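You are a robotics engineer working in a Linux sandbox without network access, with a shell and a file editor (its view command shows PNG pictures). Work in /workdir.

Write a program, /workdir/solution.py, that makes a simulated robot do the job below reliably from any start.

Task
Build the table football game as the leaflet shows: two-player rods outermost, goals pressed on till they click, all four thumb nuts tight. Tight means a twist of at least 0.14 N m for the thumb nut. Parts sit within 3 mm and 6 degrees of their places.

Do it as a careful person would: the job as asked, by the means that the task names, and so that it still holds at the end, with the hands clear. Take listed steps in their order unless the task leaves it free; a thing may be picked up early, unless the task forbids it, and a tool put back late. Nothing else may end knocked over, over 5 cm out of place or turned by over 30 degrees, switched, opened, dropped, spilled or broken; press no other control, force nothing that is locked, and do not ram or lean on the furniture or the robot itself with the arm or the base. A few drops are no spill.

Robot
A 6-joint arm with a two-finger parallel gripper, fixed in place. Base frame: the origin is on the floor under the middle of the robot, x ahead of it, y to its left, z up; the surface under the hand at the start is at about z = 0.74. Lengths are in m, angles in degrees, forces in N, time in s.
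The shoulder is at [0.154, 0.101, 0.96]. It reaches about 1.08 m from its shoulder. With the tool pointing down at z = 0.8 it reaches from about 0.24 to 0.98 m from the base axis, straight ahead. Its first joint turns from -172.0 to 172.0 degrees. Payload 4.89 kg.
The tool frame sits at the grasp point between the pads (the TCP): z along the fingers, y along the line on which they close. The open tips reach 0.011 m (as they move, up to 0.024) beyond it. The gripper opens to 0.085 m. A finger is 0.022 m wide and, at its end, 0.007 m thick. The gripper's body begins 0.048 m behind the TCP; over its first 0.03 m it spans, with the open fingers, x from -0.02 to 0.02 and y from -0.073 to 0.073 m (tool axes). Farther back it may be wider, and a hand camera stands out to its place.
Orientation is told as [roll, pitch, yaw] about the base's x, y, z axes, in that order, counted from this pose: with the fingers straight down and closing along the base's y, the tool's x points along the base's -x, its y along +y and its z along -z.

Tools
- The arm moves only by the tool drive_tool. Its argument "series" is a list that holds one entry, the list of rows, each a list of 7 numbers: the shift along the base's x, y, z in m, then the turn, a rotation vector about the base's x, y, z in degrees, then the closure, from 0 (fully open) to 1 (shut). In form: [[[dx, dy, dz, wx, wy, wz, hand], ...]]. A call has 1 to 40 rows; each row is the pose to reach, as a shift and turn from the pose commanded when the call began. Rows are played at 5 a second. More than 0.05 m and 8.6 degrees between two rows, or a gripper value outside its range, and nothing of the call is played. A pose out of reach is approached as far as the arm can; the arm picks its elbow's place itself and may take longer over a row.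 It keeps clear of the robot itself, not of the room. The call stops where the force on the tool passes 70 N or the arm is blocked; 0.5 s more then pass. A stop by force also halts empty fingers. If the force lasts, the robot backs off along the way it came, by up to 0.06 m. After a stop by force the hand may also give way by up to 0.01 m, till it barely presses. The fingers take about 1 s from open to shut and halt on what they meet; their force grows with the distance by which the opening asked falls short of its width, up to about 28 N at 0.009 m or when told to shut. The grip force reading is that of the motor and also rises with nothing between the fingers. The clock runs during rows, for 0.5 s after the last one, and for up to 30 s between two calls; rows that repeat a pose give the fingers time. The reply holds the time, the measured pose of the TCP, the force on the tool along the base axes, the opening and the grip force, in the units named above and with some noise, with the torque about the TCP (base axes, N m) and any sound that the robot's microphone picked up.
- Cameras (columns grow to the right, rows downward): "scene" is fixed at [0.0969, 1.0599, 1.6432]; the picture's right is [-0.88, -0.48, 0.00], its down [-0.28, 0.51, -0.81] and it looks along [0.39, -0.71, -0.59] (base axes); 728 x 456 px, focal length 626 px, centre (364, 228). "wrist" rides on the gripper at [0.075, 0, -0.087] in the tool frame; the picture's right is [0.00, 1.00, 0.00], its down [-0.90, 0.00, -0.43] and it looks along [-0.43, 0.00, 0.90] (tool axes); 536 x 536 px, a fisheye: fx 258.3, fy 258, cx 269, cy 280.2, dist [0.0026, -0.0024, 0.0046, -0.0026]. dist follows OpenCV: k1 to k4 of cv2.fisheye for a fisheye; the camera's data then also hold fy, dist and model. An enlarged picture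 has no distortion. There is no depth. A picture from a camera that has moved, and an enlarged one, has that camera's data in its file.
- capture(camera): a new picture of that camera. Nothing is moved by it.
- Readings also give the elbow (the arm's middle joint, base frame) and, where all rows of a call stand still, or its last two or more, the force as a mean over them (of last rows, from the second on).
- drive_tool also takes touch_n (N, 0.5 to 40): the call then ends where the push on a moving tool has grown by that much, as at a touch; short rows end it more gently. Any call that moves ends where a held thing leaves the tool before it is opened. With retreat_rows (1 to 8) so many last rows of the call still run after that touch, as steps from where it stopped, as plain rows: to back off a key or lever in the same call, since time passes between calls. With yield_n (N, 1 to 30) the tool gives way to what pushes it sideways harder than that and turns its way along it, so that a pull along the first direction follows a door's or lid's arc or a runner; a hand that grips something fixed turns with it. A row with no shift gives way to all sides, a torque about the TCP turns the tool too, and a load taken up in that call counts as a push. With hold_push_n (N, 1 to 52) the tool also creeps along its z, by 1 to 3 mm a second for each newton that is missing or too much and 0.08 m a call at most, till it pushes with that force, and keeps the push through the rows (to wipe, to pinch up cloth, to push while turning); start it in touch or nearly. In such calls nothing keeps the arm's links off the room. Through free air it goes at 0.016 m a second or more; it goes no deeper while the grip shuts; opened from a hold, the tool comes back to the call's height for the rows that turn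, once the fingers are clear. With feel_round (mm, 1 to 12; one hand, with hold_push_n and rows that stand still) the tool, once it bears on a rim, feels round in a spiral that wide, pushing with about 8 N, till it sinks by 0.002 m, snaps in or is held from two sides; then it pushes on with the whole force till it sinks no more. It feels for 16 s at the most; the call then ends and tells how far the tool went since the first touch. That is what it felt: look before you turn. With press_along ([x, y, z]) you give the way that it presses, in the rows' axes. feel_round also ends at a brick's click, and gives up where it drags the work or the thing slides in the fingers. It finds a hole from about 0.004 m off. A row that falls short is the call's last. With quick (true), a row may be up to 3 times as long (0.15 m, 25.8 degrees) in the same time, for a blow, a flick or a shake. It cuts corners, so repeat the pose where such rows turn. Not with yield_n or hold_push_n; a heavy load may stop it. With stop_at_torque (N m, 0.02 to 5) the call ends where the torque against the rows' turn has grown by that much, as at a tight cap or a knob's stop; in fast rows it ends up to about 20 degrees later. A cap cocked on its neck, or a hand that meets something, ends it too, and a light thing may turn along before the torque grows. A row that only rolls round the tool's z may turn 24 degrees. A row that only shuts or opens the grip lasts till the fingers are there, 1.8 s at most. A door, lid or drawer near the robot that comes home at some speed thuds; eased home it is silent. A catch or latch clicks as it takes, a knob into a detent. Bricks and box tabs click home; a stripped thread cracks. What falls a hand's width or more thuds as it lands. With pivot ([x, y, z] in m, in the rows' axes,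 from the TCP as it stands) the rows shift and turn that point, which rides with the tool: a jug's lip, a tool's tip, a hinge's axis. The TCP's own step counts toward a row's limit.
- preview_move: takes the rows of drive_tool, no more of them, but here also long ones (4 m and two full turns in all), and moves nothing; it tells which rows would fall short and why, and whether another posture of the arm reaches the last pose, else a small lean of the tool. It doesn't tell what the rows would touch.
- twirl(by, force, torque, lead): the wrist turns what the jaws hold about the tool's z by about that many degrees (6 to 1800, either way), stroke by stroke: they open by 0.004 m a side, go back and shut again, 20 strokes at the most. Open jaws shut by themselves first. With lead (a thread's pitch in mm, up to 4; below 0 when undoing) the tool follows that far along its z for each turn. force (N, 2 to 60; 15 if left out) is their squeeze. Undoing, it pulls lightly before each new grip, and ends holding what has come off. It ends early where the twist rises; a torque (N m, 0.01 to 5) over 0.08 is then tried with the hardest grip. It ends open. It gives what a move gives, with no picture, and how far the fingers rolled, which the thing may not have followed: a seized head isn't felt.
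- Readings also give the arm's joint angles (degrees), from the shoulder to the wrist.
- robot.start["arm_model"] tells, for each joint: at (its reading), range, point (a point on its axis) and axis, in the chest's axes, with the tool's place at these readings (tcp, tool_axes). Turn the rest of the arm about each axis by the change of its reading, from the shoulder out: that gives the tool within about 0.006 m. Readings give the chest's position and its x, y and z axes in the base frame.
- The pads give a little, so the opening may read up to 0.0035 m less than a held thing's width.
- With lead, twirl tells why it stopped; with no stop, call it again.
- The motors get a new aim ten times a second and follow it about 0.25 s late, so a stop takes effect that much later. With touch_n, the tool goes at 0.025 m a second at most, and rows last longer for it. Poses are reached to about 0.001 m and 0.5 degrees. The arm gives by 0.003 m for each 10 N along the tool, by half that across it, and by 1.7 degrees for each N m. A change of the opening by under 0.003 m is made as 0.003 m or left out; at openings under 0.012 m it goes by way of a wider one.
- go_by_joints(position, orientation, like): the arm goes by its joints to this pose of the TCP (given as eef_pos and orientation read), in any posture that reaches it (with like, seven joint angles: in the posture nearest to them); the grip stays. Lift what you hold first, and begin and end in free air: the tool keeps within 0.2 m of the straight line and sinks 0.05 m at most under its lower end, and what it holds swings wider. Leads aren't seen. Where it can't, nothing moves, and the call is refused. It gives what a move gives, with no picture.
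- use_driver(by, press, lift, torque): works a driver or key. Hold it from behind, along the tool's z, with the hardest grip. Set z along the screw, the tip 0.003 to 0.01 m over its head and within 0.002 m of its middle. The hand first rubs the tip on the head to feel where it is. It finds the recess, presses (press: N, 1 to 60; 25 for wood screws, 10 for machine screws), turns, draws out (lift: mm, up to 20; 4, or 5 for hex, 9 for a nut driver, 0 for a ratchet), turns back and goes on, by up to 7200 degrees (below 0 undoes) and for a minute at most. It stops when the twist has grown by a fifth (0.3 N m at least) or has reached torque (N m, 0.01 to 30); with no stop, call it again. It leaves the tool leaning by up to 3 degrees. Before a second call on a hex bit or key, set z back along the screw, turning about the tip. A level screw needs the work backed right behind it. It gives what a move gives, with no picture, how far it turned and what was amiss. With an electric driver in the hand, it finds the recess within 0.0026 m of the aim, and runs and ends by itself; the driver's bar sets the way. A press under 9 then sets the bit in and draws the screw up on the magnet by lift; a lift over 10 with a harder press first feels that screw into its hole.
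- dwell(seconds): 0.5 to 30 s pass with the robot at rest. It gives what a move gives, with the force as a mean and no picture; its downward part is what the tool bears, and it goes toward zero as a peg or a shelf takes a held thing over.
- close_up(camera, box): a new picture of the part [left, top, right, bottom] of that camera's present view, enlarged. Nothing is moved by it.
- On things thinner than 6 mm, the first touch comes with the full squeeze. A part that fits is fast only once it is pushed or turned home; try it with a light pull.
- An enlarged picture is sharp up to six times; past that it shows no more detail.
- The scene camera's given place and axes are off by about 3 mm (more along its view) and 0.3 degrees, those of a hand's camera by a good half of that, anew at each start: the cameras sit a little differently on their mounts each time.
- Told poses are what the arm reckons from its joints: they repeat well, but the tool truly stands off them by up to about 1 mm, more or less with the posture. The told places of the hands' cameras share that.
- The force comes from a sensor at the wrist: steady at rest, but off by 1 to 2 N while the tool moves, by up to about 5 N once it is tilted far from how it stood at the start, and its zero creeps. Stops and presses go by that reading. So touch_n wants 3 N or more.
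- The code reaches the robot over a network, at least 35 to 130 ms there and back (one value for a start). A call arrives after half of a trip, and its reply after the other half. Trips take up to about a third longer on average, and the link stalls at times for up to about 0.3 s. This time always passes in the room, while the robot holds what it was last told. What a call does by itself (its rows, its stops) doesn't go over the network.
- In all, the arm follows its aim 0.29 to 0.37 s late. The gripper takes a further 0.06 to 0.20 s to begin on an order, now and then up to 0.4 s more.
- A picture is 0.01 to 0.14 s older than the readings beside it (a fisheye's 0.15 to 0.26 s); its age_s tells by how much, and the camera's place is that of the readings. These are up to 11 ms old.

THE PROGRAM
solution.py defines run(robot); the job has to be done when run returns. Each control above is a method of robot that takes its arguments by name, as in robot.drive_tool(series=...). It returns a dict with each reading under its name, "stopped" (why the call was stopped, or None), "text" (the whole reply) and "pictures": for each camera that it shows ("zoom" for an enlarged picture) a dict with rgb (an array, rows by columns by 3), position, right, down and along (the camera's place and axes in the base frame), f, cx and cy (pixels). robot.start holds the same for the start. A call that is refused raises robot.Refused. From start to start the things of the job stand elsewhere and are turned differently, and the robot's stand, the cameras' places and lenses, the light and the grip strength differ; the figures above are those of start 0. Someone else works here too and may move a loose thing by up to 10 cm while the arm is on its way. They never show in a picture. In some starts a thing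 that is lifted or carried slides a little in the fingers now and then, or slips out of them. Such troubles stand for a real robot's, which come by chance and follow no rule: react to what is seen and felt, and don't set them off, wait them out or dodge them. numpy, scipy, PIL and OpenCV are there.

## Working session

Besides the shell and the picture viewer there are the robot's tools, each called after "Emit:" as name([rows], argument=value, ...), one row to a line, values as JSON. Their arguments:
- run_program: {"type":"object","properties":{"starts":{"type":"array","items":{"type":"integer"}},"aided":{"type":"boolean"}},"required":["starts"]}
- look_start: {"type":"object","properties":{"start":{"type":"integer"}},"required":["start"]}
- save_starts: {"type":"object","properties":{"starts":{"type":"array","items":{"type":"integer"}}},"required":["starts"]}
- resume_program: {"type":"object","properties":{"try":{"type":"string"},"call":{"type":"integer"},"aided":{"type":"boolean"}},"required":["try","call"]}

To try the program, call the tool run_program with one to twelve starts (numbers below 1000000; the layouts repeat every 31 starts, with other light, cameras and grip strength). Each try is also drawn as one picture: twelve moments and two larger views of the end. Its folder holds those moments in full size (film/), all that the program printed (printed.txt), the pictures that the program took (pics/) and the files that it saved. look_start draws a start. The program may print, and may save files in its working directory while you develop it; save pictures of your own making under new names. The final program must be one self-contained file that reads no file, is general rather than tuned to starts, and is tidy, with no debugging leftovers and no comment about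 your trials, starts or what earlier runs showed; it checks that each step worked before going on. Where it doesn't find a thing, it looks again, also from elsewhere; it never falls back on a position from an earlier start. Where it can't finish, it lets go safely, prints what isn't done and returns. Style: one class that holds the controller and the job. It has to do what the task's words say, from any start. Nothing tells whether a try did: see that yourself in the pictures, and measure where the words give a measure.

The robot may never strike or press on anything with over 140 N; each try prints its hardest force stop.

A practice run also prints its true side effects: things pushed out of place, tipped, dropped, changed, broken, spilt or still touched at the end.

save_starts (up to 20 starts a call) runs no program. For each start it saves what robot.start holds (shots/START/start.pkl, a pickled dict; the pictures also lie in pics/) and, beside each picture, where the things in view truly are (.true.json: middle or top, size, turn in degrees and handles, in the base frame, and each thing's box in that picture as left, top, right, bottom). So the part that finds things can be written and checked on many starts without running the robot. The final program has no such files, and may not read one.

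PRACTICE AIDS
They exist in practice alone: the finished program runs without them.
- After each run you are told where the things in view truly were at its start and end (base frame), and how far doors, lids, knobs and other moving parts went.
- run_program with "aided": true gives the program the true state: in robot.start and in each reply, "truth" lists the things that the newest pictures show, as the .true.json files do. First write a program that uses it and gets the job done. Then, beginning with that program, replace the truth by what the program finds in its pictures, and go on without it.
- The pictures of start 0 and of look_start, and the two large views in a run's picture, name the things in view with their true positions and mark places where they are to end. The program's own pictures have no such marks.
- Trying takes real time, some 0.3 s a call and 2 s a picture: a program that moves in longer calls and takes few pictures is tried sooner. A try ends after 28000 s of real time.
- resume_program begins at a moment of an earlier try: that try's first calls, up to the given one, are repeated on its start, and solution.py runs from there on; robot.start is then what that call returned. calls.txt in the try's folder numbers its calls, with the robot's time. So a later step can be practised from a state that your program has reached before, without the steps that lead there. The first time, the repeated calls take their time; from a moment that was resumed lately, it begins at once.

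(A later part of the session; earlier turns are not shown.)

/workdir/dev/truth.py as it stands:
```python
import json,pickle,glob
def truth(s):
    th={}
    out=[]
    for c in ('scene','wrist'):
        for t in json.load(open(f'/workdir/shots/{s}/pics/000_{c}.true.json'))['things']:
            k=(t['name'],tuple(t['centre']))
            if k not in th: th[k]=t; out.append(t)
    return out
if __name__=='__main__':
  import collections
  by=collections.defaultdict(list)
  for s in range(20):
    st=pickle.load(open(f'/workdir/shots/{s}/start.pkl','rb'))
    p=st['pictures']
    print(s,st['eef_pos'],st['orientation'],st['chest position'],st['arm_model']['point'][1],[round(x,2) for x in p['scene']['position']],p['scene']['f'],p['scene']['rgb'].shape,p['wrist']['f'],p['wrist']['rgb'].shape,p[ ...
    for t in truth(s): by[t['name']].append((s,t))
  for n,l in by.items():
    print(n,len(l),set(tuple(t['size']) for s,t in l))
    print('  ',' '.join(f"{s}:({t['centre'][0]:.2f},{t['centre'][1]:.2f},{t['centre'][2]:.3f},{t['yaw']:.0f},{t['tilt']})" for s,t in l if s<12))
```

```bash
cd /workdir && cat src/e_arm.py; cat dev/hook.py dev/t1.py dev/build.sh
```

```text
# -------------------------------------------------------------------- arm

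DOWN = turn('y', 180)                   # the tool's axes at orientation [0, 0, 0]
FULL_OPENING = 0.085
FIRST_JOINT = np.array([0.06, 0.0, 0.96])
SIDE_OFFSET, WRIST_LINK, TOOL_LENGTH, ARM_LENGTH = 0.1336, 0.0997, 0.2423, 0.817
ROLL_LIMIT = 170


def wrist_of(place, pointing):
    """The frame from which the last joint counts, and how far the arm is stretched."""
    wrist = place - TOOL_LENGTH * pointing - FIRST_JOINT
    first = np.arctan2(wrist[1], wrist[0]) - np.arcsin(min(1, SIDE_OFFSET / np.hypot(*wrist[:2])))
    back = unit(np.cross([-np.sin(first), np.cos(first), 0], pointing))
    frame = shift(*place)
    frame[:3, :3] = np.array([back, np.cross(pointing, back), pointing]).T
    joint = wrist + WRIST_LINK * back
    return frame, np.hypot(joint @ [np.cos(first), np.sin(first), 0], joint[2])


def roll_of(pose):
    frame, _ = wrist_of(pose[:3, 3], pose[:3, 2])
    return heading(pose[:3, 0] @ frame[:3, :3])


def reachable(pose, roll_limit=ROLL_LIMIT):
    _, stretch = wrist_of(pose[:3, 3], pose[:3, 2])
    return 0.22 < stretch < ARM_LENGTH - 0.012 and abs(roll_of(pose)) < roll_limit


def tool_pose(place, yaw=0.0, pitch=0.0):
    return shift(*place) @ turn('yz', pitch, yaw) @ DOWN


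def path(start, end, stride, swing):
    """Poses along the straight line, turning the way that the last joint allows."""
    rolls = roll_of(start), roll_of(end)
    count = max(1, int(np.linalg.norm(end[:3, 3] - start[:3, 3]) / stride + 0.999))
    while True:
        poses = [start]
        for share in np.linspace(0, 1, count + 1)[1:]:
            place, pointing = (start[:3, k] + share * (end[:3, k] - start[:3, k]) for k in (3, 2))
            roll = rolls[0] + share * (rolls[1] - rolls[0])
            poses.append(wrist_of(place, unit(pointing))[0] @ turn('z', roll))
        widest = max(apart(*pair)[1] for pair in zip(poses, poses[1:]))
        if widest <= swing:
            return poses[1:]
        count = max(count + 1, int(count * min(widest / swing, 4)))


def within_reach(pose):
    """The pose, drawn in toward the robot as far as is needed."""
    inward = shift(*unit((FIRST_JOINT - pose[:3, 3]) * [1, 1, 0]) * 0.01)
    while wrist_of(pose[:3, 3], pose[:3, 2])[1] > ARM_LENGTH - 0.012:
        pose = inward @ pose
    return pose


# ---------------------------------------------------------------- the kit

def kind(shape, width, holds, depth, floor, entry, turns=(0, 180), spare=9, rolls=False):
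    """How a part is handled; lengths are given in mm.

    It is held across its width at one of the holds, the best first, with the fingertips
    that deep beyond it but not under the floor. The turns are the ways in which the
    fingers may close, 0 being along its y. It meets its guides at the entry height
    over its seat. A part that rolls keeps its pose between slanted fingers.
    """
    return Record(shape=shape, width=width * MM, holds=np.array(holds) * MM, depth=depth * MM,
                  floor=floor * MM, entry=entry * MM, turns=turns, spare=spare * MM, rolls=rolls)


def kit():
    """The kinds of parts, in the order in which they are looked for."""
    kinds, across, any_way = {}, (90, 270), range(0, 360, 15)
    for colour in ('red', 'blue'):
        kinds[f'{colour} goal'] = kind(goal_model(colour), 66, [(0, 0, 23)], 11, 7, PIN_TOP)
        kinds[f'{colour} three-player rod'] = kind(
            rod_model(colour, (-50, 0, 50)), 6, [(0, y, 0) for y in (-25, 25, -90)], 9, -20, 10, across, rolls=True)
        kinds[f'{colour} two-player rod'] = kind(
            rod_model(colour, (-38, 38)), 6, [(0, y, 0) for y in (-15, 0, 15, -90)], 9, -20, 10, across, rolls=True)
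        kinds[f'{colour} score bar'] = kind(
            score_bar_model(colour), 16, [(0, y, 5) for y in (0, -15, 15, -28, 28)], 4, 1, 6, across)
    kinds['end wall'] = kind(end_wall_model(), 22, [(0, 0, 41), (0, -45, 38), (0, 45, 38)], 14, 15, STUD_TOP, across)
    kinds['side wall'] = kind(side_wall_model(), 8, [(x, 0, 36) for x in (0, -30, 30)], 14, 18, WALL)
    kinds['top rail'] = kind(rail_model(), 22, [(x, 0, 5) for x in (0, -30, 30)], 5, 0, STUD_TOP - WALL)
    kinds['ball'] = kind(ball_model(), 20, [(0, 0, 10)], 6, 2, 2, any_way, rolls=True)
    kinds['thumb nut'] = kind(nut_model(), 20, [(0, 0, 7)], 5, 2, STUD_TOP - WALL - RAIL, any_way)
    return kinds


def leaflet_steps():
    """Each part's seat on the board, in the leaflet's order."""
    steps = [('end wall', -STUD_X, 0, 0, 0), ('end wall', STUD_X, 0, 0, 180),
             ('side wall', 0, STUD_Y, 0, 0), ('side wall', 0, -STUD_Y, 0, 0),
             ('red goal', -PIN_X, 0, 0, 0), ('blue goal', PIN_X, 0, 0, 180),
             ('red three-player rod', NOTCHES[2], 0, ROD_HEIGHT, 0),
             ('red two-player rod', NOTCHES[0], 0, ROD_HEIGHT, 0),
             ('blue three-player rod', NOTCHES[1], 0, ROD_HEIGHT, 180),
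             ('blue two-player rod', NOTCHES[3], 0, ROD_HEIGHT, 180),
             *[('top rail', 0, STUD_Y * s, WALL, 0) for s in (1, -1)],
             *[('thumb nut', STUD_X * s, STUD_Y * t, WALL + RAIL, 0) for s, t in ((1, 1), (-1, -1), (-1, 1), (1, -1))],
             ('red score bar', -STUD_X, 0, WALL, 180), ('blue score bar', STUD_X, 0, WALL, 180),
             *[('ball', 0, STUD_Y * s, WALL + RAIL - 2, 0) for s in (1, -1)]]
    return [Record(name=name, seat=shift(x * MM, y * MM, z * MM) @ turn('z', yaw), part=None)
            for name, x, y, z, yaw in steps]


def grasps_of(kind):
    """The ways to hold a part: cost, the tool in the part's frame, and the same once the fingers are shut."""
    grasps = []
    for (rank, hold), yaw, lean, slant in itertools.product(
            enumerate(kind.holds), kind.turns, (0, -10, 10, -20, 20, -30, 30, -40, 40), (0, -8, 8, -16, 16, -24, 24)):
        if slant and len(kind.turns) > 2:
            continue
        square = shift(*hold) @ turn('yz', lean, yaw) @ DOWN
        forward = shift(z=kind.depth - tip_reach(kind.width))
        tool = square @ turn('x', slant) @ forward
        tips = [(x, y, tip_reach(kind.width)) for x in (-0.011, 0.011)
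                for y in (-kind.width / 2 - 0.007, kind.width / 2 + 0.007)]
        rise = shift(z=max(0, kind.floor - carry(tool, tips)[:, 2].min()))
        if rise[2, 3] < 0.6 * kind.depth + 3 * MM:
            grasps.append(Record(cost=(rank + 1) // 2 * 1.5 + abs(lean) / 10 + abs(slant) / 3, tool=rise @ tool,
                                 shut=rise @ (tool if kind.rolls else square @ forward)))
    return sorted(grasps, key=lambda grasp: grasp.cost)
"""Development logging: wraps the robot and the fit."""
import time,re,pickle,sys,numpy as np,cv2
from scipy.spatial.transform import Rotation
LOG=None; N=[0]; T=[0.0]
def log(*a):
    global LOG
    if LOG is None: LOG=open('log.txt','w')
    print(*a,file=LOG,flush=True)
def show(p): return '(%.1f %.1f %.1f | %.2f %.2f %.2f)'%(*p[:3,3]*1000,*Rotation.from_matrix(p[:3,:3]).as_euler('xyz',degrees=True))
class Spy:
    def __init__(s,r): s.r=r; s.start=r.start; s.Refused=r.Refused; s.n=0
    def __getattr__(s,k):
        f=getattr(s.r,k)
        def g(**a):
            s.n+=1
            try: x=f(**a)
            except Exception as e: log('#%d'%s.n,k,'REFUSED',e); raise
            o={q:v for q,v in a.items() if q!='series'}
            if k in('capture','close_up'): log('#%d'%s.n,k,o); return x
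            t=x['text']; extra=[l for l in t.split('\n') if not re.match(r'(time|eef_pos|orientation|force|ft_torque|width|finger_force|joint angles|elbow|chest)',l) and l.strip()]
            log('#%d t%.1f'%(s.n,x['time']),k[:5],len(a['series'][0]) if 'series' in a else '',o or '',[round(v*1000,1) for v in x['eef_pos']],x['orientation'],'F',x['force'],'T',x['ft_torque'],'w%.1f'%(x['width']*1000),'g%.0f'%x['finger_force'],'STOP '+x['stopped'] if x['stopped'] else '',' '.join(extra)[:400])
            return x
        return g
def install(G):
    C=G['TableFootball']
    def wrap(name,after=None):
        f=getattr(C,name,None)
        if f is None: return
        def g(self,*a,**k):
            log('>',name,*[getattr(x,'name','') for x in a])
            r=f(self,*a,**k)
            if after: after(self,a,r)
            return r
        setattr(C,name,g)
    last={}
    look=C.look
    def mylook(self,*a,**k):
        v=look(self,*a,**k); N[0]+=1; last['v']=v; last['n']=N[0]; log('  view',N[0]); return v
    C.look=mylook
    def draw(self,items,v=None):
        v=v or last['v']; s=1.6
        im=cv2.resize(v.rgb[:,:,::-1].astype(np.uint8),None,fx=s,fy=s,interpolation=cv2.INTER_CUBIC)
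        for t in items:
            e=G['visible_edges'](v,t.shape,t.pose,self.known(t),most=300)
            for u in (G['project'](v,G['carry'](t.pose,e[:,:3]))+.5)*s-.5:
                cv2.circle(im,(int(round(u[0]*16)),int(round(u[1]*16))),12,(0,255,255),-1,cv2.LINE_AA,4)
        cv2.imwrite('v%03d.jpg'%last['n'],im)
    fit=G['fit']; lastfit={}
    def myfit(*a,**k):
        r=fit(*a,**k); lastfit['r']=r; return r
    G['fit']=myfit
    sh=lambda: 'share %.2f n %d'%lastfit['r'][1:]
    def a_survey(s,a,r):
        log('  correction',show(s.correction))
        for t in s.things: log('  ',t.name,show(t.pose))
    wrap('survey',a_survey)
    wrap('locate',lambda s,a,r:(log('  ',r,show(a[0].pose),sh()),draw(s,[a[0]])))
    wrap('measure_load',lambda s,a,r:(log('   held',show(s.held),sh()),draw(s,[s.load])))
    wrap('measure_board',lambda s,a,r:(log('   board',show(s.pitch.pose),sh()),draw(s,[s.pitch]+([s.load] if s.load else []))))
    wrap('check',lambda s,a,r:(log('   off',show(G['inverse'](s.pitch.pose@a[1])@a[0].pose),sh(),r),draw(s,[s.pitch,a[0]])))
    for n in ('pick','do_step','fit_in','let_go','tighten','press_home','set_aside','recover','search_for','calibrate'): wrap(n)
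    def a_steer(s,a,r): log('   miss',show(G['inverse'](a[0])@s.tool()))
    wrap('steer',a_steer)
    done=C.do_step
    def mystep(self,step):
        r=done(self,step); save(self); return r
    C.do_step=mystep
def save(g):
    n=g.robot.n
    st={'aim':g.aim,'opening':g.opening,'correction':g.correction,'table':g.table,'things':[{k:v for k,v in vars(t).items() if k!='shape'} for t in g.things],'steps':[next((i for i,t in enumerate(g.things) if t is s.part),None) for s in g.steps]}
    pickle.dump(st,open('state%d.pkl'%n,'wb')); log('SAVED',n,'cpu %.0f'%time.process_time())
def restore(G,g,f):
    st=pickle.load(open(f,'rb'))
    for k in ('aim','opening','correction','table'): setattr(g,k,st[k])
    P={'board':'pitch_model','leaflet':'leaflet_model','rod rack':'rod_rack_model','wall rack':'wall_rack_model','tray':'tray_model','peg board':'peg_board_model'}
    g.things=[G['Record'](**t,shape=G[P[t['name']]]() if t['name'] in P else g.kinds[t['name']].shape) for t in st['things']]
    g.pitch=g.things[0]
    for s,i in zip(g.steps,st['steps']): s.part=None if i is None else g.things[i]
    g.robot.n=int(re.findall(r'\d+',f)[-1])


def run(robot):
    import sys; sys.path.insert(0,'/workdir/dev'); import hook
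    hook.install(globals())
    g=TableFootball(hook.Spy(robot))
    g.survey(); hook.save(g)
    for step in g.steps[:3]:
        g.do_step(step)
#!/bin/bash
# build.sh [tail file] : concatenates the sources (and an optional test tail) into solution.py
cd /workdir; cat src/*.py $1 > solution.py
```

```bash
cd /workdir && cat src/f_control.py
```

```text
class Trouble(Exception):
    """An attempt went wrong; the step can be tried again."""


class TableFootball:
    """The controller and the job."""

    HOVER = 0.085                       # how far the tool stands back to look at a part

    def __init__(self, robot):
        self.robot = robot
        self.reading = robot.start
        self.aim = self.tool()
        self.opening = FULL_OPENING
        self.correction = np.eye(4)
        self.kinds = kit()
        self.grasps = {name: grasps_of(one) for name, one in self.kinds.items()}
        self.steps = leaflet_steps()
        self.things = []
        self.pitch = self.table = None
        self.load = self.held = None    # the part in the hand and its pose in the tool's frame

    # ------------------------------------------------------------- moving

    def tool(self):
        return shift(*self.reading['eef_pos']) @ turn('xyz', *self.reading['orientation']) @ DOWN

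    def drive(self, poses, **options):
        """Plays the poses as rows. Returns whether the last of them was reached."""
        closure = float(np.clip(1 - self.opening / FULL_OPENING, 0, 1))
        while poses:
            rows = []
            for pose in poses[:40]:
                swing = np.degrees(motion_of(pose @ inverse(self.aim))[3:])
                if np.linalg.norm(swing) > 170:
                    break
                rows.append([*map(float, np.r_[pose[:3, 3] - self.aim[:3, 3], swing]), closure])
            self.reading = self.robot.drive_tool(series=[rows], **options)
            self.aim, poses = poses[len(rows) - 1], poses[len(rows):]
            distance, angle = apart(self.aim, self.tool())
            if self.reading['stopped'] or distance > 0.02 or angle > 4:
                self.aim = self.tool()
                return False
        return True

    def move(self, pose, stride=0.03, swing=8.0, rest=0, **options):
        return self.drive(path(self.aim, pose, stride, swing) + [pose] * rest, **options)

    def set_fingers(self, opening):
        self.opening = opening
        self.drive([self.aim] * 2)

    def known(self, *without):
        return [(thing.shape, thing.pose) for thing in self.things
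                if not any(thing is other for other in without)]

    @staticmethod
    def hand(opening, whole=True):
        return hand_model(round(np.clip(opening, 0.004, FULL_OPENING) / 0.002) * 0.002, whole)

    def has_room(self, tool, opening, known, room, load=None):
        """Whether the hand, with its load, keeps that much room from the known things."""
        bodies = [(self.hand(opening), tool)] + ([(load.shape, tool @ self.held)] if load else [])
        return all(gap(*body, *other, room) >= room for body in bodies for other in known)

    def travel(self, target):
        """Goes up, across and down to the pose, high enough to clear everything."""
        start, known = self.aim, self.known(self.load)
        opening = max(self.opening, self.reading['width'])
        lowest = max(start[2, 3], target[2, 3])
        for height in np.arange(lowest, max(lowest, 1.1) + MM, 0.015):
            first, last = (within_reach(shift(z=height - pose[2, 3]) @ pose) for pose in (start, target))
            if all(self.has_room(pose, opening, known, 0.018, self.load)
                   for pose in [first] + path(first, last, 0.025, 8)):
                break
        lifted = shift(z=min(0.04, height - start[2, 3])) @ start
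        poses = path(start, lifted, 0.015, 8) if self.load else []
        poses += path(poses[-1] if poses else start, first, 0.04, 12) + [first]
        poses += path(first, last, 0.06, 15) + [last] * 2 + path(last, target, 0.03, 12) + [target]
        if not self.drive(poses, quick=True):
            raise Trouble(f"the way was cut short: {self.reading['stopped']}")

    # ------------------------------------------------------------ looking

    def look(self):
        view = view_of(self.robot.capture(camera='wrist')['pictures']['wrist'], self.correction)
        view.hiders = [(self.hand(self.reading['width'], False), self.tool())]
        return view

    def on_table(self, place, reach=0.85):
        near = self.pitch is None or np.linalg.norm(place - self.pitch.pose[:3, 3]) < reach
        return near and cv2.pointPolygonTest(self.table, (min(place[0], 0.88), place[1]), True) > -0.01

    def add_thing(self, name, shape, views, reach=0.85):
        pose = find(views, shape, shape.rests, self.known(), lambda place: self.on_table(place, reach))
        if pose is not None:
            self.things.append(Record(name=name, shape=shape, pose=pose, seat=None))
            return self.things[-1]

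    def survey(self):
        """Looks over the table, measures the camera's mount and finds everything."""
        views = []
        for y in np.array([0.55, 0.22, -0.10, -0.40, -0.68])[::1 if self.aim[1, 3] > -0.1 else -1]:
            self.travel(within_reach(tool_pose([0.63, y, 1.04], -90, 8)))
            views.append(self.look())
        self.table = table_outline(views)
        self.pitch = self.add_thing('board', pitch_model(), views)
        self.calibrate()
        for view in views:
            view.pose, view.maps = view.told @ self.correction, {}
        for name, shape in (('leaflet', leaflet_model()), ('rod rack', rod_rack_model()),
                            ('wall rack', wall_rack_model()), ('tray', tray_model())):
            self.add_thing(name, shape, views)
        self.add_thing('peg board', peg_board_model(), views, reach=1.1)
        for name, one in self.kinds.items():
            for step in self.steps:
                if step.name == name:
                    self.add_thing(name, one.shape, views)

    def calibrate(self):
        """Finds how the camera sits on the hand from views of the board from all round."""
        sights = []
        for yaw in (-135, -45, 45, 135):
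            place = self.pitch.pose[:3, 3] + [-0.04, 0, 0.19]
            self.travel(tool_pose(place, yaw + heading(place - FIRST_JOINT) - 12))
            view = self.look()
            pose, share, _ = fit([view], self.pitch.shape, self.pitch.pose, (5, 5, 5, 1, 1, 1), 6 * MM)
            if share > 0.5:
                sights.append((view.told, inverse(view.pose) @ pose))
        level = shift(*self.pitch.pose[:2, 3], TABLE + BOARD * MM) @ turn('z', heading(self.pitch.pose[:, 0]))

        def misfit(guess):
            camera, board = small_motion(guess[:6]), level @ small_motion(guess[6:])
            scatter = [motion_of(inverse(board) @ told @ camera @ seen) / np.repeat([0.3 * MM, 0.002], 3)
                       for told, seen in sights]
            return np.concatenate([*scatter, guess / [*[2 * MM] * 3, *[0.004] * 3, 1, 1, 0.5 * MM, 0.001, 0.001, 1]])

        best = least_squares(misfit, np.zeros(12), x_scale=MM, loss='soft_l1').x
        self.correction, self.pitch.pose = small_motion(best[:6]), level @ small_motion(best[6:])

    def measure_board(self, view):
        """Measures the board anew, and moves the parts that sit on it along."""
        hiders = self.known(self.pitch)
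        pose, share, count = fit([view], self.pitch.shape, self.pitch.pose, (1.5, 1.5, 1, 0.15, 0.15, 0.4),
                                 3 * MM, hiders)
        if share > 0.5 and count > 40:
            self.pitch.pose = pose
            for thing in self.things:
                if thing.seat is not None:
                    thing.pose = pose @ thing.seat

    def locate(self, part, view):
        """Measures a loose part, near where it was. Returns whether the view shows it."""
        pose = find([view], part.shape, part.shape.rests, self.known(part), self.on_table, part.pose)
        if pose is not None:
            part.pose = pose if part.shape.period else shift(*pose[:3, 3])
        return pose is not None

    def measure_load(self, view):
        """Measures how the part lies between the fingers."""
        part, tool = self.load, self.tool()
        roll = 10 if self.kinds[part.name].rolls else 0.7
        pose, share, count = fit([view], part.shape, tool @ self.held, (3, 0.7, 2, roll, 3, 0.5), 4 * MM, axes=tool)
        if share < 0.5:
            raise Trouble('the part is not seen in the hand')
        part.pose, self.held = pose, inverse(tool) @ pose

    # ----------------------------------------------------------- grasping

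    def plan(self, part, goal):
        """The best way to take the part such that it can be set at the goal, or None."""
        kind, best = self.kinds[part.name], None
        here, there = self.known(), self.known(part)
        for grasp in self.grasps[part.name]:
            if best and grasp.cost > best.cost:
                break
            tool = part.pose @ grasp.tool
            hover = tool @ shift(z=-self.HOVER)
            if tool[2, 2] > -0.7 or not all(map(reachable, (tool, shift(z=0.04) @ tool, hover))):
                continue
            cost = grasp.cost + abs(roll_of(tool) - roll_of(self.aim)) / 400
            if best and cost > best.cost:
                continue
            end = self.setting(part, goal, inverse(grasp.shut), there)
            for spare, room, extra in ((kind.spare, 5 * MM, 0), (kind.spare, 2.5 * MM, 1.5), (4 * MM, 1.5 * MM, 4)):
                opening = min(kind.width + 2 * spare, FULL_OPENING)
                if end is None or best and cost + extra > best.cost:
                    break
                if all(self.has_room(tool @ shift(z=-back), opening, there, room) for back in (0, 0.02, 0.045, self.HOVER)
                       ) and self.has_room(tool, opening, [(part.shape, part.pose)], MM):
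                    best = Record(cost=cost + extra, tool=tool, hover=hover, opening=opening,
                                  held=inverse(grasp.shut), goal=end)
        return best

    def setting(self, part, goal, held, known):
        """The goal, turned if the part allows it, such that the hand can set the part there; or None."""
        kind = self.kinds[part.name]
        options = []
        for yaw in range(0, 360, part.shape.period or 45):
            tool = goal @ turn('z', yaw) @ inverse(held)
            if reachable(tool) and reachable(shift(z=kind.entry + 0.02) @ tool):
                options.append((abs(roll_of(tool)), yaw, tool))
        for _, yaw, tool in sorted(options, key=lambda option: option[:2]):
            if self.has_room(tool, kind.width + 0.01, known, 1.5 * MM):
                return goal @ turn('z', yaw)

    def pick(self, part, goal):
        """Takes the part. Returns the goal, turned as suits the grasp."""
        kind, seen = self.kinds[part.name], False
        for _ in range(5):
            grasp = self.plan(part, goal)
            if grasp is None:
                raise Trouble('there is no way to hold it')
            distance, angle = apart(self.aim, grasp.hover)
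            self.opening = grasp.opening
            if seen and distance < 0.02 and angle < 12:
                break
            self.travel(grasp.hover)
            seen = self.locate(part, self.look())
            if not seen:
                raise Trouble('it is not where it was')
        else:
            raise Trouble('it is not seen clearly')
        above = grasp.tool @ shift(z=-0.06)
        if not self.drive(path(self.aim, above, 0.01, 3) + path(above, grasp.tool, 0.005, 3), touch_n=7):
            self.move(grasp.hover)
            raise Trouble('the fingers met something')
        self.set_fingers(0)
        if abs(self.reading['width'] + 1.5 * MM - kind.width) > 3.2 * MM:
            self.set_fingers(grasp.opening)
            self.move(grasp.hover)
            raise Trouble('the fingers did not get it')
        held = inverse(self.tool()) @ part.pose
        self.load, self.held = part, shift(held[0, 3] - grasp.held[0, 3], 0, held[2, 3] - grasp.held[2, 3]) @ grasp.held
        return grasp.goal

    def let_go(self):
        kind = self.kinds[self.load.name]
        self.load.pose = self.tool() @ self.held
        self.set_fingers(min(kind.width + 0.01, FULL_OPENING))
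        self.load = None
        self.move(self.aim @ shift(z=-0.04), 0.012)

    # ------------------------------------------------------------ fitting

    def over(self, seat, height):
        """The tool's pose that holds the load so high over the seat."""
        return self.pitch.pose @ shift(z=height) @ seat @ inverse(self.held)

    def steer(self, target, tolerance):
        """Brings the load to where the tool's pose puts it, making up for the arm's error."""
        ends = carry(self.held, self.load.shape.corners)
        command = target
        for _ in range(5):
            self.move(command, 0.01, 3, rest=1)
            miss = (carry(self.tool(), ends) - carry(target, ends))[:, :2]
            if np.abs(miss).max() < tolerance:
                break
            command = target @ inverse(self.tool()) @ command

    def sink(self, depth, stride, force):
        """Goes straight down till the force is felt. Returns whether it got that deep."""
        return self.move(shift(z=-depth) @ self.aim, stride, touch_n=force)

    def fit_in(self, seat):
        """Lowers the load into its seat."""
        entry = self.kinds[self.load.name].entry
        self.travel(self.over(seat, entry + 0.012))
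        view = self.look()
        self.measure_load(view)
        self.measure_board(view)
        self.steer(self.over(seat, entry + 2 * MM), 0.5 * MM)
        self.sink(min(entry + 4 * MM, 8 * MM), MM, 4)
        left = (self.tool() @ self.held)[2, 3] - (self.pitch.pose @ seat)[2, 3]
        if left > 5 * MM:
            self.sink(left - 3 * MM, 5 * MM, 8)
        self.sink(5 * MM, MM, 5)

    def check(self, part, seat):
        """Looks whether the part sits in its seat."""
        self.travel(shift(z=0.03) @ self.aim)
        view = self.look()
        self.measure_board(view)
        pose, share, _ = fit([view], part.shape, self.pitch.pose @ seat, (1.5, 1.5, 1.5, 1, 1, 1), 4 * MM,
                             self.known(part))
        part.pose, part.seat = pose, inverse(self.pitch.pose) @ pose

    def do_step(self, step):
        goal = self.pitch.pose @ step.seat
        loose = [thing for thing in self.things if thing.name == step.name and thing.seat is None]
        part = min(loose, key=lambda thing: getattr(self.plan(thing, goal), 'cost', np.inf))
        seat = inverse(self.pitch.pose) @ self.pick(part, goal)
        self.fit_in(seat)
        self.let_go()
        self.check(part, seat)
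        step.part = part
```

```bash
cd /workdir && ls runs runs/010_start1 | head -80; sed 's/mean force.*//; s/The joints allow.*//' runs/010_start1/log.txt | cut -c1-220 | sed -n 30,140p
```

```text
runs:
002_start0
003_start0
004_start0
005_start0
006_start0
007_start0
008_start0
009_start1
009_start10
009_start11
009_start13
009_start2
009_start3
009_start4
009_start5
009_start6
009_start7
009_start8
009_start9
010_start1

runs/010_start1:
calls.txt
film
film.png
log.txt
pics
printed.txt
solution.py
state18.pkl
state32.pkl
state50.pkl
state68.pkl
v010.jpg
v011.jpg
v012.jpg
v013.jpg
v014.jpg
v015.jpg
v016.jpg
v017.jpg
v018.jpg
  correction (0.3 -0.3 -0.7 | 0.05 -0.02 -0.02)
   board (712.6 -60.7 760.0 | -0.07 0.01 -89.90)
   leaflet (893.3 319.9 739.5 | 0.02 -0.05 -2.49)
   rod rack (723.1 274.4 741.1 | -0.11 -0.03 90.00)
   wall rack (669.2 -534.8 740.8 | 0.00 0.03 -4.18)
   tray (833.0 459.2 740.0 | -0.03 -0.06 0.02)
   peg board (647.5 758.8 740.5 | 0.11 0.00 0.10)
   red goal (736.9 464.5 738.6 | -0.00 -0.10 146.82)
   red three-player rod (603.8 174.7 778.5 | 0.22 -1.22 -98.99)
   red two-player rod (722.0 249.1 788.4 | -1.01 -0.31 -90.05)
   red score bar (490.2 331.5 739.9 | -0.01 0.00 116.14)
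   blue goal (618.5 456.5 740.3 | -0.04 -0.16 -16.30)
   blue three-player rod (722.0 349.3 788.6 | -1.19 0.08 -89.62)
   blue two-player rod (722.5 299.0 794.5 | 0.92 0.39 -89.97)
   blue score bar (502.5 429.4 739.7 | -0.00 0.00 163.19)
   end wall (782.6 -366.8 739.5 | 0.02 -0.02 -87.43)
   end wall (719.0 -299.5 738.6 | -0.03 -0.16 79.27)
   side wall (674.5 -466.2 748.3 | -0.04 -0.04 -4.09)
   side wall (734.8 -526.6 747.8 | 0.01 0.01 -4.04)
   top rail (662.3 -629.6 764.3 | -0.07 0.01 -4.13)
   top rail (666.2 -575.9 764.0 | -0.02 -0.01 -4.14)
   ball (849.9 386.3 739.7 | 0.00 0.00 -2.50)
   ball (742.9 560.9 739.6 | 0.00 0.00 5.00)
   thumb nut (881.7 -187.2 739.7 | 0.04 -0.04 -5.00)
   thumb nut (917.8 -116.0 739.5 | 0.02 -0.04 -5.00)
   thumb nut (926.8 -377.8 739.8 | 0.00 -0.04 -0.00)
   thumb nut (1019.8 -96.6 739.3 | -0.00 -0.01 0.00)
SAVED 18 cpu 20
> do_step end wall
> pick end wall 
#19 t54.9 drive 17 {'quick': True} [782.3, -366.5, 876.2] [0.0, 0.1, 2.6] F [-0.1, -0.1, 0.3] T [-0.01, 0.01, 0.02] w39.9 g0  joints allow a turn about the tool's z of: [210.0, -130.0]
#20 capture {'camera': 'wrist'}
  view 10
> locate end wall 
   True (782.1 -367.2 740.3 | 0.03 0.00 -87.50) share 0.81 n 444
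#21 t59.6 drive 15 {'touch_n': 7} [781.8, -366.8, 791.4] [0.0, 0.1, 2.6] F [-0.4, -0.4, -0.2] T [0.03, -0.03, 0.02] w39.9 g0  joints allow a turn about the tool's z of: [210.0, -130.0]
#22 t61.4 drive 2  [781.8, -366.8, 791.5] [0.0, 0.1, 2.6] F [-0.2, 0.0, 0.4] T [-0.03, -0.04, 0.01] w21.9 g42  
> fit_in 
#23 t65.7 drive 18 {'quick': True} [712.1, 84.6, 890.9] [0.0, 0.1, 0.2] F [-0.5, -0.2, -0.9] T [0.01, -0.06, 0.02] w21.9 g42  joints allow a turn about the tool's z of: [180.0, -170.0]
#24 capture {'camera': 'wrist'}
  view 11
> measure_load 
   held (-0.4 0.1 51.2 | 179.79 -0.34 -89.97) share 0.93 n 290
> measure_board 
   board (713.3 -61.0 760.2 | -0.07 0.05 -89.82) share 1.00 n 497
> steer  
#25 t67.1 drive 2  [712.2, 84.6, 881.6] [-0.5, -0.2, 0.2] F [-0.2, -0.3, -0.6] T [0.04, -0.01, 0.02] w21.9 g42  joints allow a turn about the tool's z of: [180.0, -170.0]
   miss (0.2 0.5 -0.1 | 0.21 -0.06 0.01)
#26 t69.4 drive 8 {'touch_n': 4} [712.2, 84.5, 873.5] [-0.5, -0.1, 0.2] F [0.4, -0.3, -0.8] T [0.02, 0.07, 0.01] w21.9 g41  joints allow a turn about the tool's z of: [180.0, -170.0]
#27 t71.1 drive 12 {'touch_n': 8} [712.4, 84.8, 858.1] [-0.4, 0.2, 0.2] F [0.2, 0.2, -7.3] T [0.06, 0.03, 0.04] w21.9 g42 STOP stopped in row 6: the force on the tool changed by as much as was asked; the commanded pose n
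#28 t72.8 drive 5 {'touch_n': 5} [711.9, 84.8, 856.8] [-0.2, -0.3, 0.2] F [-3.4, -0.5, -0.4] T [0.05, 0.03, 0.02] w21.9 g41  joints allow a turn about the tool's z of: [180.0, -170.0]
> let_go
#29 t74.3 drive 2  [711.9, 84.6, 855.8] [-0.2, -0.3, 0.2] F [-0.3, -0.5, 0.3] T [0.04, -0.03, 0.02] w32.0 g0  
#30 t75.8 drive 4  [712.0, 85.0, 896.1] [-0.2, -0.3, 0.2] F [-0.1, -0.6, 0.5] T [0.07, 0.0, 0.0] w32.0 g0  joints allow a turn about the tool's z of: [180.0, -170.0]
> check end wall 
#31 t78.0 drive 7 {'quick': True} [712.0, 84.9, 925.8] [-0.2, -0.3, 0.2] F [0.0, 0.1, 0.2] T [-0.01, 0.01, 0.01] w32.0 g0  
#32 capture {'camera': 'wrist'}
  view 12
> measure_board 
   board (712.2 -61.0 759.9 | -0.12 0.07 -89.55) share 1.00 n 535
   off (0.6 -0.8 -0.1 | 0.19 -0.64 -0.12) share 0.95 n 423 None
SAVED 32 cpu 21
> do_step end wall
> pick end wall 
#33 t82.3 drive 14 {'quick': True} [718.4, -300.2, 877.0] [0.1, -0.2, -10.8] F [-0.2, -0.3, 0.4] T [0.04, -0.02, 0.02] w39.9 g0  joints allow a turn about the tool's z of: [200.0, -150.0]
#34 capture {'camera': 'wrist'}
  view 13
> locate end wall 
   True (718.6 -300.7 740.0 | -0.01 0.06 79.22) share 0.80 n 444
#35 t87.1 drive 15 {'touch_n': 7} [718.6, -301.2, 794.1] [0.1, -0.2, -10.8] F [-0.1, -0.5, 0.3] T [0.06, 0.0, 0.02] w39.9 g0  joints allow a turn about the tool's z of: [200.0, -150.0]
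#36 t88.8 drive 2  [718.6, -301.2, 794.1] [0.1, -0.2, -10.8] F [-0.9, -0.5, -0.2] T [0.05, -0.16, 0.01] w21.9 g42  
> fit_in 
#37 t91.9 drive 12 {'quick': True} [713.6, -206.3, 896.5] [0.2, -0.2, 0.5] F [0.1, 0.0, -0.7] T [0.0, 0.02, 0.02] w21.9 g42  joints allow a turn about the tool's z of: [200.0, -140.0]
#38 capture {'camera': 'wrist'}
  view 14
> measure_load 
   held (0.9 -0.3 53.9 | -179.17 -0.32 89.87) share 0.92 n 298
> measure_board 
   board (711.3 -60.2 760.5 | -0.17 0.05 -89.63) share 1.00 n 418
> steer  
#39 t93.3 drive 2  [712.7, -205.8, 886.7] [0.3, -1.0, 0.5] F [0.5, -0.3, -0.9] T [0.02, 0.08, 0.01] w21.9 g42  joints allow a turn about the tool's z of: [200.0, -140.0]
#40 t94.4 drive 2  [712.8, -205.3, 884.7] [0.7, -0.8, 0.0] F [-0.2, -0.6, -0.6] T [0.08, -0.01, 0.01] w21.9 g42  joints allow a turn about the tool's z of: [200.0, -140.0]
#41 t95.5 drive 2  [712.8, -205.0, 884.3] [0.0, -0.6, 0.0] F [-0.3, -1.0, -0.8] T [0.13, -0.01, 0.01] w21.9 g42  joints allow a turn about the tool's z of: [200.0, -140.0]
#42 t96.6 drive 2  [712.9, -205.2, 884.9] [0.4, -0.4, 0.5] F [-0.3, -0.8, -0.8] T [0.11, -0.03, 0.0] w21.9 g42  joints allow a turn about the tool's z of: [200.0, -140.0]
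#43 t98.0 drive 2  [711.7, -205.8, 883.9] [0.7, -0.8, 0.5] F [-0.3, -0.6, -1.1] T [0.08, -0.02, 0.01] w21.9 g42  joints allow a turn about the tool's z of: [200.0, -140.0]
   miss (1.0 -0.5 0.4 | -0.34 -0.14 -0.26)
#44 t100.3 drive 8 {'touch_n': 4} [712.0, -205.7, 875.9] [0.7, -0.8, 0.5] F [-0.5, -0.3, -1.0] T [0.03, -0.05, 0.0] w21.9 g42  joints allow a turn about the tool's z of: [200.0, -140.0]
#45 t103.4 drive 12 {'touch_n': 8} [712.3, -205.7, 816.9] [0.5, -0.9, 0.2] F [0.1, -0.6, -0.6] T [0.09, 0.04, 0.03] w21.9 g42  joints allow a turn about the tool's z of: [200.0, -140.0]
#46 t105.2 drive 5 {'touch_n': 5} [712.5, -205.7, 814.3] [0.4, -0.4, 0.2] F [1.0, -0.1, 3.6] T [-0.06, 0.3, 0.04] w21.9 g41  joints allow a turn about the tool's z of: [200.0, -140.0]
> let_go
#47 t106.9 drive 2  [712.3, -205.4, 814.2] [0.4, -0.3, 0.2] F [0.3, 0.1, 0.4] T [-0.04, 0.06, 0.01] w32.0 g0  
#48 t108.5 drive 4  [711.6, -206.1, 852.2] [0.6, -0.7, 0.2] F [-0.1, -0.1, -0.5] T [0.02, 0.0, 0.0] w32.0 g0  joints allow a turn about the tool's z of: [200.0, -140.0]
> check end wall 
#49 t110.6 drive 7 {'quick': True} [711.7, -205.9, 881.8] [0.5, -0.9, 0.2] F [-0.3, -0.3, 0.0] T [0.02, -0.02, 0.0] w32.0 g0  
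#50 capture {'camera': 'wrist'}
  view 15
> measure_board 
   board (711.4 -60.2 760.6 | -0.22 0.01 -89.63) share 1.00 n 465
   off (-0.8 -0.2 -0.5 | -0.60 0.71 -0.09) share 0.95 n 413 None
SAVED 50 cpu 23
> do_step side wall
> pick side wall 
#51 t114.2 drive 12 {'quick': True} [734.2, -526.8, 881.7] [0.1, -0.3, -4.0] F [-0.1, -0.7, 0.3] T [0.09, 0.01, 0.01] w26.0 g0  joints allow a turn about the tool's z of: [210.0, -130.0]
#52 capture {'camera': 'wrist'}
  view 16
> locate side wall 
   True (734.3 -526.7 748.7 | -0.01 0.06 -4.10) share 0.73 n 499
#53 t118.8 drive 15 {'touch_n': 7} [734.5, -526.7, 797.9] [0.1, -0.3, -4.0] F [0.2, -0.7, 0.5] T [0.08, 0.05, 0.01] w26.0 g0  joints allow a turn about the tool's z of: [210.0, -130.0]
#54 t120.5 drive 2  [734.5, -526.7, 798.0] [0.1, -0.3, -4.1] F [0.2, -0.9, 0.7] T [0.1, 0.02, 0.01] w8.0 g42  
> fit_in 
#55 t124.9 drive 18 {'quick': True} [799.7, -60.2, 875.2] [-0.2, 0.2, -89.6] F [-0.2, 0.0, 1.5] T [0.26, -0.04, 0.0] w8.0 g42  joints allow a turn about the tool's z of: [100.0, -250.0]
```

View /workdir/start0/pics/000_scene.png

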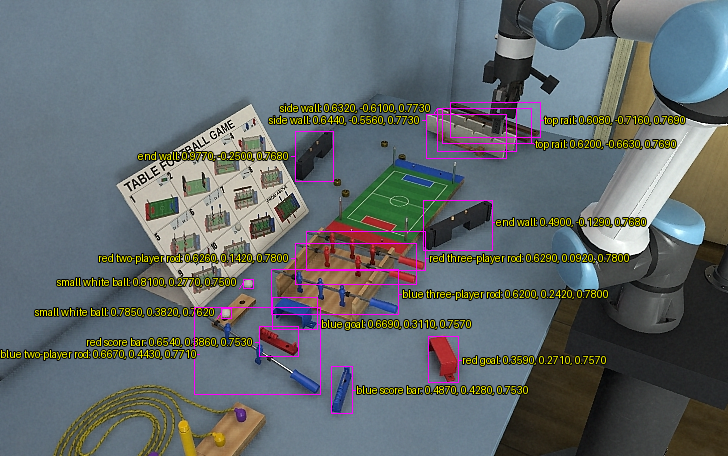

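```bash
cd /workdir && sed 's/mean force.*//; s/joints allow.*//' runs/010_start1/log.txt | cut -c1-220 | sed -n 140,180p; cat dev/s2.py dev/tr.py dev/lib.py dev/mont.py
```

```text
#55 t124.9 drive 18 {'quick': True} [799.7, -60.2, 875.2] [-0.2, 0.2, -89.6] F [-0.2, 0.0, 1.5] T [0.26, -0.04, 0.0] w8.0 g42  
#56 capture {'camera': 'wrist'}
  view 17
> measure_load 
   held (-0.1 -0.3 49.0 | -179.88 -0.69 179.89) share 0.92 n 259
> measure_board 
   board (711.6 -61.0 760.1 | -0.09 -0.02 -89.65) share 1.00 n 342
> steer  
#57 t126.5 drive 3  [800.1, -61.0, 865.0] [-0.1, -0.2, -89.5] F [-0.7, -2.8, 3.7] T [0.55, -0.01, 0.08] w8.0 g42  
#58 t127.6 drive 2  [800.0, -60.0, 860.6] [-0.4, -0.9, -89.6] F [0.1, -2.6, 3.3] T [0.5, 0.04, 0.02] w8.0 g42  
#59 t128.7 drive 2  [799.7, -58.8, 860.2] [-0.2, -0.8, -89.9] F [-0.5, -1.7, 2.0] T [0.34, 0.04, 0.08] w8.0 g42  
#60 t129.8 drive 2  [799.9, -59.3, 860.7] [-0.2, -1.0, -90.1] F [-0.7, -0.3, 0.7] T [0.26, -0.03, 0.04] w8.0 g42  
#61 t130.9 drive 2  [800.2, -59.5, 860.8] [-0.1, -1.0, -89.6] F [0.1, -0.3, 0.1] T [0.03, -0.02, -0.02] w8.0 g42  
   miss (0.2 0.1 0.2 | -0.12 -0.29 -0.15)
#62 t133.2 drive 8 {'touch_n': 4} [800.6, -60.0, 855.0] [-0.1, -0.2, -89.5] F [-0.8, -0.9, 2.9] T [0.47, -0.04, 0.07] w8.0 g42  
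#63 t135.3 drive 9 {'touch_n': 8} [800.7, -59.8, 830.5] [-0.2, -0.5, -89.5] F [-0.3, -1.1, 2.0] T [0.34, -0.02, 0.0] w8.0 g42 STOP stopped in row 8: the force on the tool changed by as much as was asked; the commanded po
#64 t137.0 drive 5 {'touch_n': 5} [800.5, -59.9, 830.2] [0.1, -0.4, -89.6] F [0.3, -0.8, 1.4] T [0.23, 0.03, -0.02] w8.0 g42 STOP stopped in row 5: the force on the tool changed by as much as was asked; the commanded pos
> let_go
#65 t138.3 drive 2  [800.5, -59.7, 830.2] [-0.1, -1.1, -89.6] F [0.3, -0.2, 0.3] T [0.01, 0.05, 0.01] w18.0 g0  
#66 t139.9 drive 4  [800.4, -59.6, 869.9] [-0.1, -1.1, -89.6] F [0.0, 0.1, -0.3] T [-0.03, 0.01, -0.01] w18.0 g0  
> check side wall 
#67 t142.0 drive 7 {'quick': True} [799.9, -59.6, 899.7] [-0.1, -1.1, -89.6] F [-0.2, -0.2, -0.2] T [0.02, -0.02, 0.0] w18.0 g0  
#68 capture {'camera': 'wrist'}
  view 18
> measure_board 
   board (711.2 -60.7 760.0 | -0.02 -0.03 -89.65) share 0.99 n 446
   off (2.1 -0.4 -0.4 | -0.10 0.15 0.52) share 0.47 n 489 None
SAVED 68 cpu 24
from tr import *
ORDER=['pitch','leaflet','rod rack','wall rack','peg board','tray','red goal','blue goal','red three-player rod','red two-player rod','blue three-player rod','blue two-player rod','red score bar','blue score bar','end wall','end wall','side wall','side wall','top rail','top rail']+['small white ball']*2+['nut']*4
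for s in map(int,sys.argv[1:]):
    V=survey(s)
    for v,y in zip(V,(0.58,0.24,-0.10,-0.46)):
        v.hiders=[(hand_model(0.085,False),tool_pose([0.63,y,1.03],-90,8))]
    known=[]; T=truth(s); line=[]; t0=time.time()
    O=table_outline(V)
    def allowed(p): return cv2.pointPolygonTest(O,(min(p[0],0.88),p[1]),True)>-0.01 and (not known or np.linalg.norm(p-known[0][1][:3,3])<(0.85 if n!='peg board' else 1.1))
    for n in ORDER:
        m=M[n]
        p2=find(V,m,m.rests,known,allowed)
        if p2 is None: line.append(n+' NONE'); continue
        err=min([(np.linalg.norm(carry(tpose(t),m.middle)-carry(p2,m.middle))/MM,apart(tpose(t),p2)[1]%(m.period or 1e-3)) for t in T if t['name']==n] or [(0,0)])
        bad=err[0]>7 or 8<err[1]<(m.period-8)
        if bad: line.append('%s err %.0f/%.0f'%(n,*err))
        if err[0]==0: line.append('%s %.2f,%.2f'%(n[:5],*p2[:2,3])+(',%.0f'%heading(p2[:,0]) if m.period else ''))
        known.append((m,p2))
    print(s,'%.0fs'%(time.time()-t0),'edge %.2f'%O[:,0,0].min(),*line,sep=' | ',flush=True)
    montage([overlay(v,known,1.5) for v in V],f'/workdir/dev/o_{s}.png',2)
from lib import *
from truth import truth
M={'end wall':end_wall_model(),'side wall':side_wall_model(),'top rail':rail_model(),'small white ball':ball_model()}
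for c in ('red','blue'):
    M[c+' goal']=goal_model(c); M[c+' score bar']=score_bar_model(c)
    M[c+' two-player rod']=rod_model(c,(-38,38)); M[c+' three-player rod']=rod_model(c,(-50,0,50))
M.update({'pitch':pitch_model(),'leaflet':leaflet_model(),'rod rack':rod_rack_model(),'wall rack':wall_rack_model(),'tray':tray_model(),'peg board':peg_board_model(),'nut':nut_model()})
def tpose(t):
    m=M[t['name']]
    R=turn('z',t['yaw']+180*('score' in t['name'] or t['name']=='blue goal'))@(turn('x',t['tilt']) if 'rod' in t['name'] else np.eye(4))
    return shift(*t['centre'])@R@shift(*-m.middle)
STARTS=(1,2,3,4,5,6,7,8,9,10,11,13)
def survey(s):
    return [view_of(load(f)) for f in sorted(glob.glob(f'/workdir/runs/009_start{s}/pics/*wrist.png'))[1:]]
import sys,glob,json,pickle,time,os
sys.path.insert(0,'/workdir/dev')
_src=''.join(open(f).read() for f in sorted(glob.glob('/workdir/src/*.py')))
exec(compile(_src,'/workdir/dev/_all.py','exec'),globals()); open('/workdir/dev/_all.py','w').write(_src)
from vis import load
from mont import montage
np.set_printoptions(suppress=True,linewidth=160,precision=4)
def overlay(view,items,scale=1,hiders=()):
    im=cv2.resize(view.rgb[:,:,::-1].astype(np.uint8),None,fx=scale,fy=scale,interpolation=cv2.INTER_CUBIC)
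    for shape,pose in items:
        e=visible_edges(view,shape,pose,hiders,most=400)
        for u in (project(view,carry(pose,e[:,:3]))+.5)*scale-.5:
            cv2.circle(im,(int(round(u[0]*16)),int(round(u[1]*16))),12,(0,255,255),-1,cv2.LINE_AA,4)
    return im
def show(pose):
    return '(%.4f %.4f %.4f | %.2f %.2f %.2f)'%(*pose[:3,3],*Rotation.from_matrix(pose[:3,:3]).as_euler('xyz',degrees=True))
import sys,cv2,numpy as np
def montage(files,out,cols,scale=1.0,labels=None):
    ims=[cv2.imread(f) if isinstance(f,str) else f for f in files]
    h=max(i.shape[0] for i in ims);w=max(i.shape[1] for i in ims)
    rows=(len(ims)+cols-1)//cols
    M=np.zeros((rows*h,cols*w,3),np.uint8)
    for k,i in enumerate(ims):
        i=i.copy()
        lab=labels[k] if labels else (files[k] if isinstance(files[k],str) else str(k))
        cv2.putText(i,str(lab)[-40:],(5,15),cv2.FONT_HERSHEY_SIMPLEX,0.5,(0,255,255),1)
        M[k//cols*h:k//cols*h+i.shape[0],k%cols*w:k%cols*w+i.shape[1]]=i
    if scale!=1: M=cv2.resize(M,None,fx=scale,fy=scale,interpolation=cv2.INTER_AREA if scale<1 else cv2.INTER_CUBIC)
    cv2.imwrite(out,M)
if __name__=='__main__':
    montage(sys.argv[4:],sys.argv[1],int(sys.argv[2]),float(sys.argv[3]))
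```

View /workdir/runs/010_start1/v016.jpg

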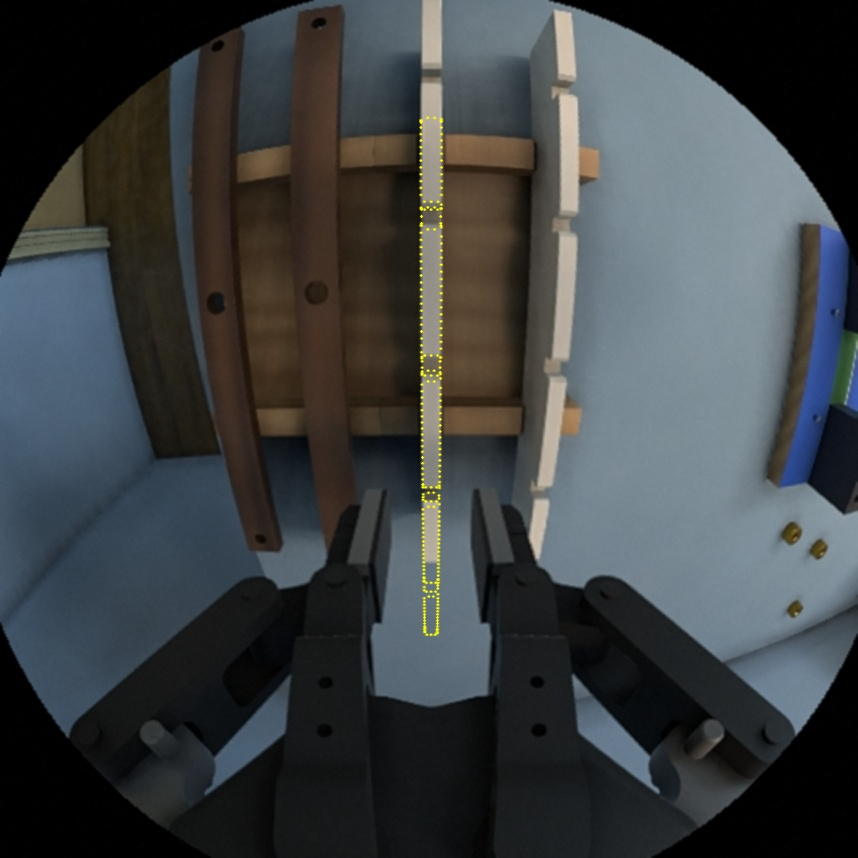

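View /workdir/runs/010_start1/v014.jpg

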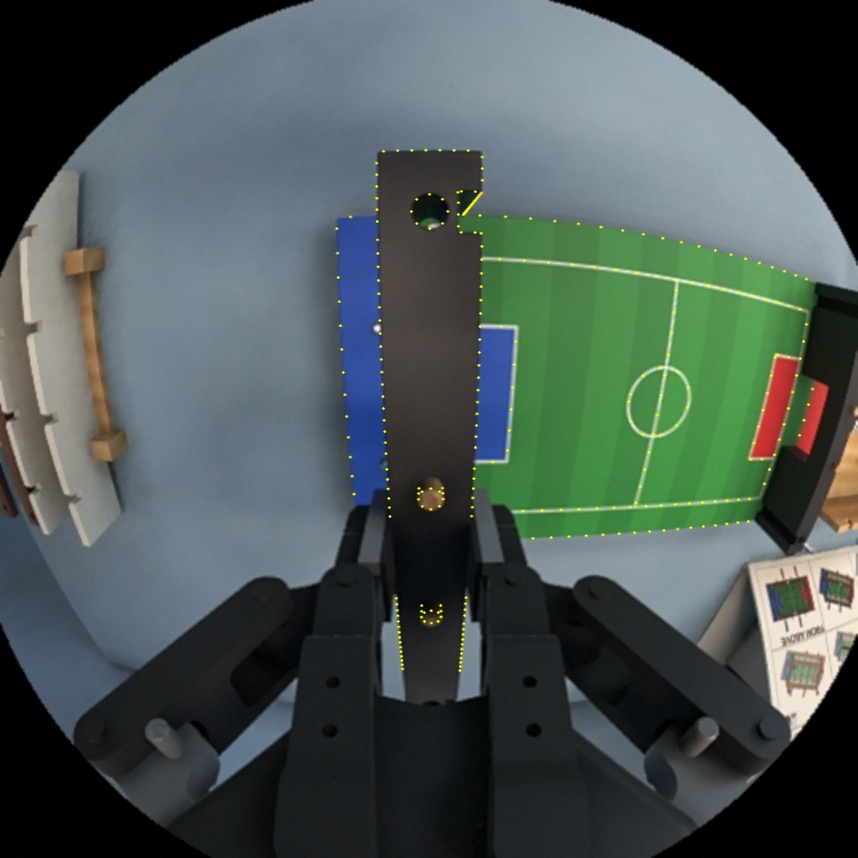

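```bash
cd /workdir && grep -E '^#(27|28|63|64) ' runs/010_start1/log.txt; sed -n 20,34p runs/010_start1/calls.txt | cut -c1-250; cat runs/010_start1/printed.txt | tail -20; ls runs/010_start1/film; grep -h -o -i -E 'sound[^.]*\.' -r runs/*/printed.txt | sort | uniq -c | head
```

```text
#27 t71.1 drive 12 {'touch_n': 8} [712.4, 84.8, 858.1] [-0.4, 0.2, 0.2] F [0.2, 0.2, -7.3] T [0.06, 0.03, 0.04] w21.9 g42 STOP stopped in row 6: the force on the tool changed by as much as was asked; the commanded pose now lies on the row's line, as far along as the tool got joints allow a turn about the tool's z of: [180.0, -170.0] stopped in row 6: the force on the tool changed by as much as was asked; the commanded pose now lies on the row's line, as far along as the tool got
#28 t72.8 drive 5 {'touch_n': 5} [711.9, 84.8, 856.8] [-0.2, -0.3, 0.2] F [-3.4, -0.5, -0.4] T [0.05, 0.03, 0.02] w21.9 g41  joints allow a turn about the tool's z of: [180.0, -170.0]
#63 t135.3 drive 9 {'touch_n': 8} [800.7, -59.8, 830.5] [-0.2, -0.5, -89.5] F [-0.3, -1.1, 2.0] T [0.34, -0.02, 0.0] w8.0 g42 STOP stopped in row 8: the force on the tool changed by as much as was asked; the commanded pose now lies on the row's line, as far along as the tool got joints allow a turn about the tool's z of: [100.0, -250.0] stopped in row 8: the force on the tool changed by as much as was asked; the commanded pose now lies on the row's line, as far along as the tool got
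#64 t137.0 drive 5 {'touch_n': 5} [800.5, -59.9, 830.2] [0.1, -0.4, -89.6] F [0.3, -0.8, 1.4] T [0.23, 0.03, -0.02] w8.0 g42 STOP stopped in row 5: the force on the tool changed by as much as was asked; the commanded pose now lies on the row's line, as far along as the tool got joints allow a turn about the tool's z of: [100.0, -250.0] stopped in row 5: the force on the tool changed by as much as was asked; the commanded pose now lies on the row's line, as far along as the tool got
20 54.9 s capture
21 59.6 s drive_tool
22 61.4 s drive_tool
23 65.7 s drive_tool
24 65.8 s capture
25 67.1 s drive_tool
26 69.4 s drive_tool
27 71.1 s drive_tool
28 72.8 s drive_tool
29 74.3 s drive_tool
30 75.8 s drive_tool
31 78.0 s drive_tool
32 78.1 s capture
33 82.3 s drive_tool
34 82.4 s capture
00_0s.png
01_13s.png
02_23s.png
03_55s.png
04_67s.png
05_73s.png
06_87s.png
07_93s.png
08_107s.png
09_121s.png
10_128s.png
11_142s.png
```

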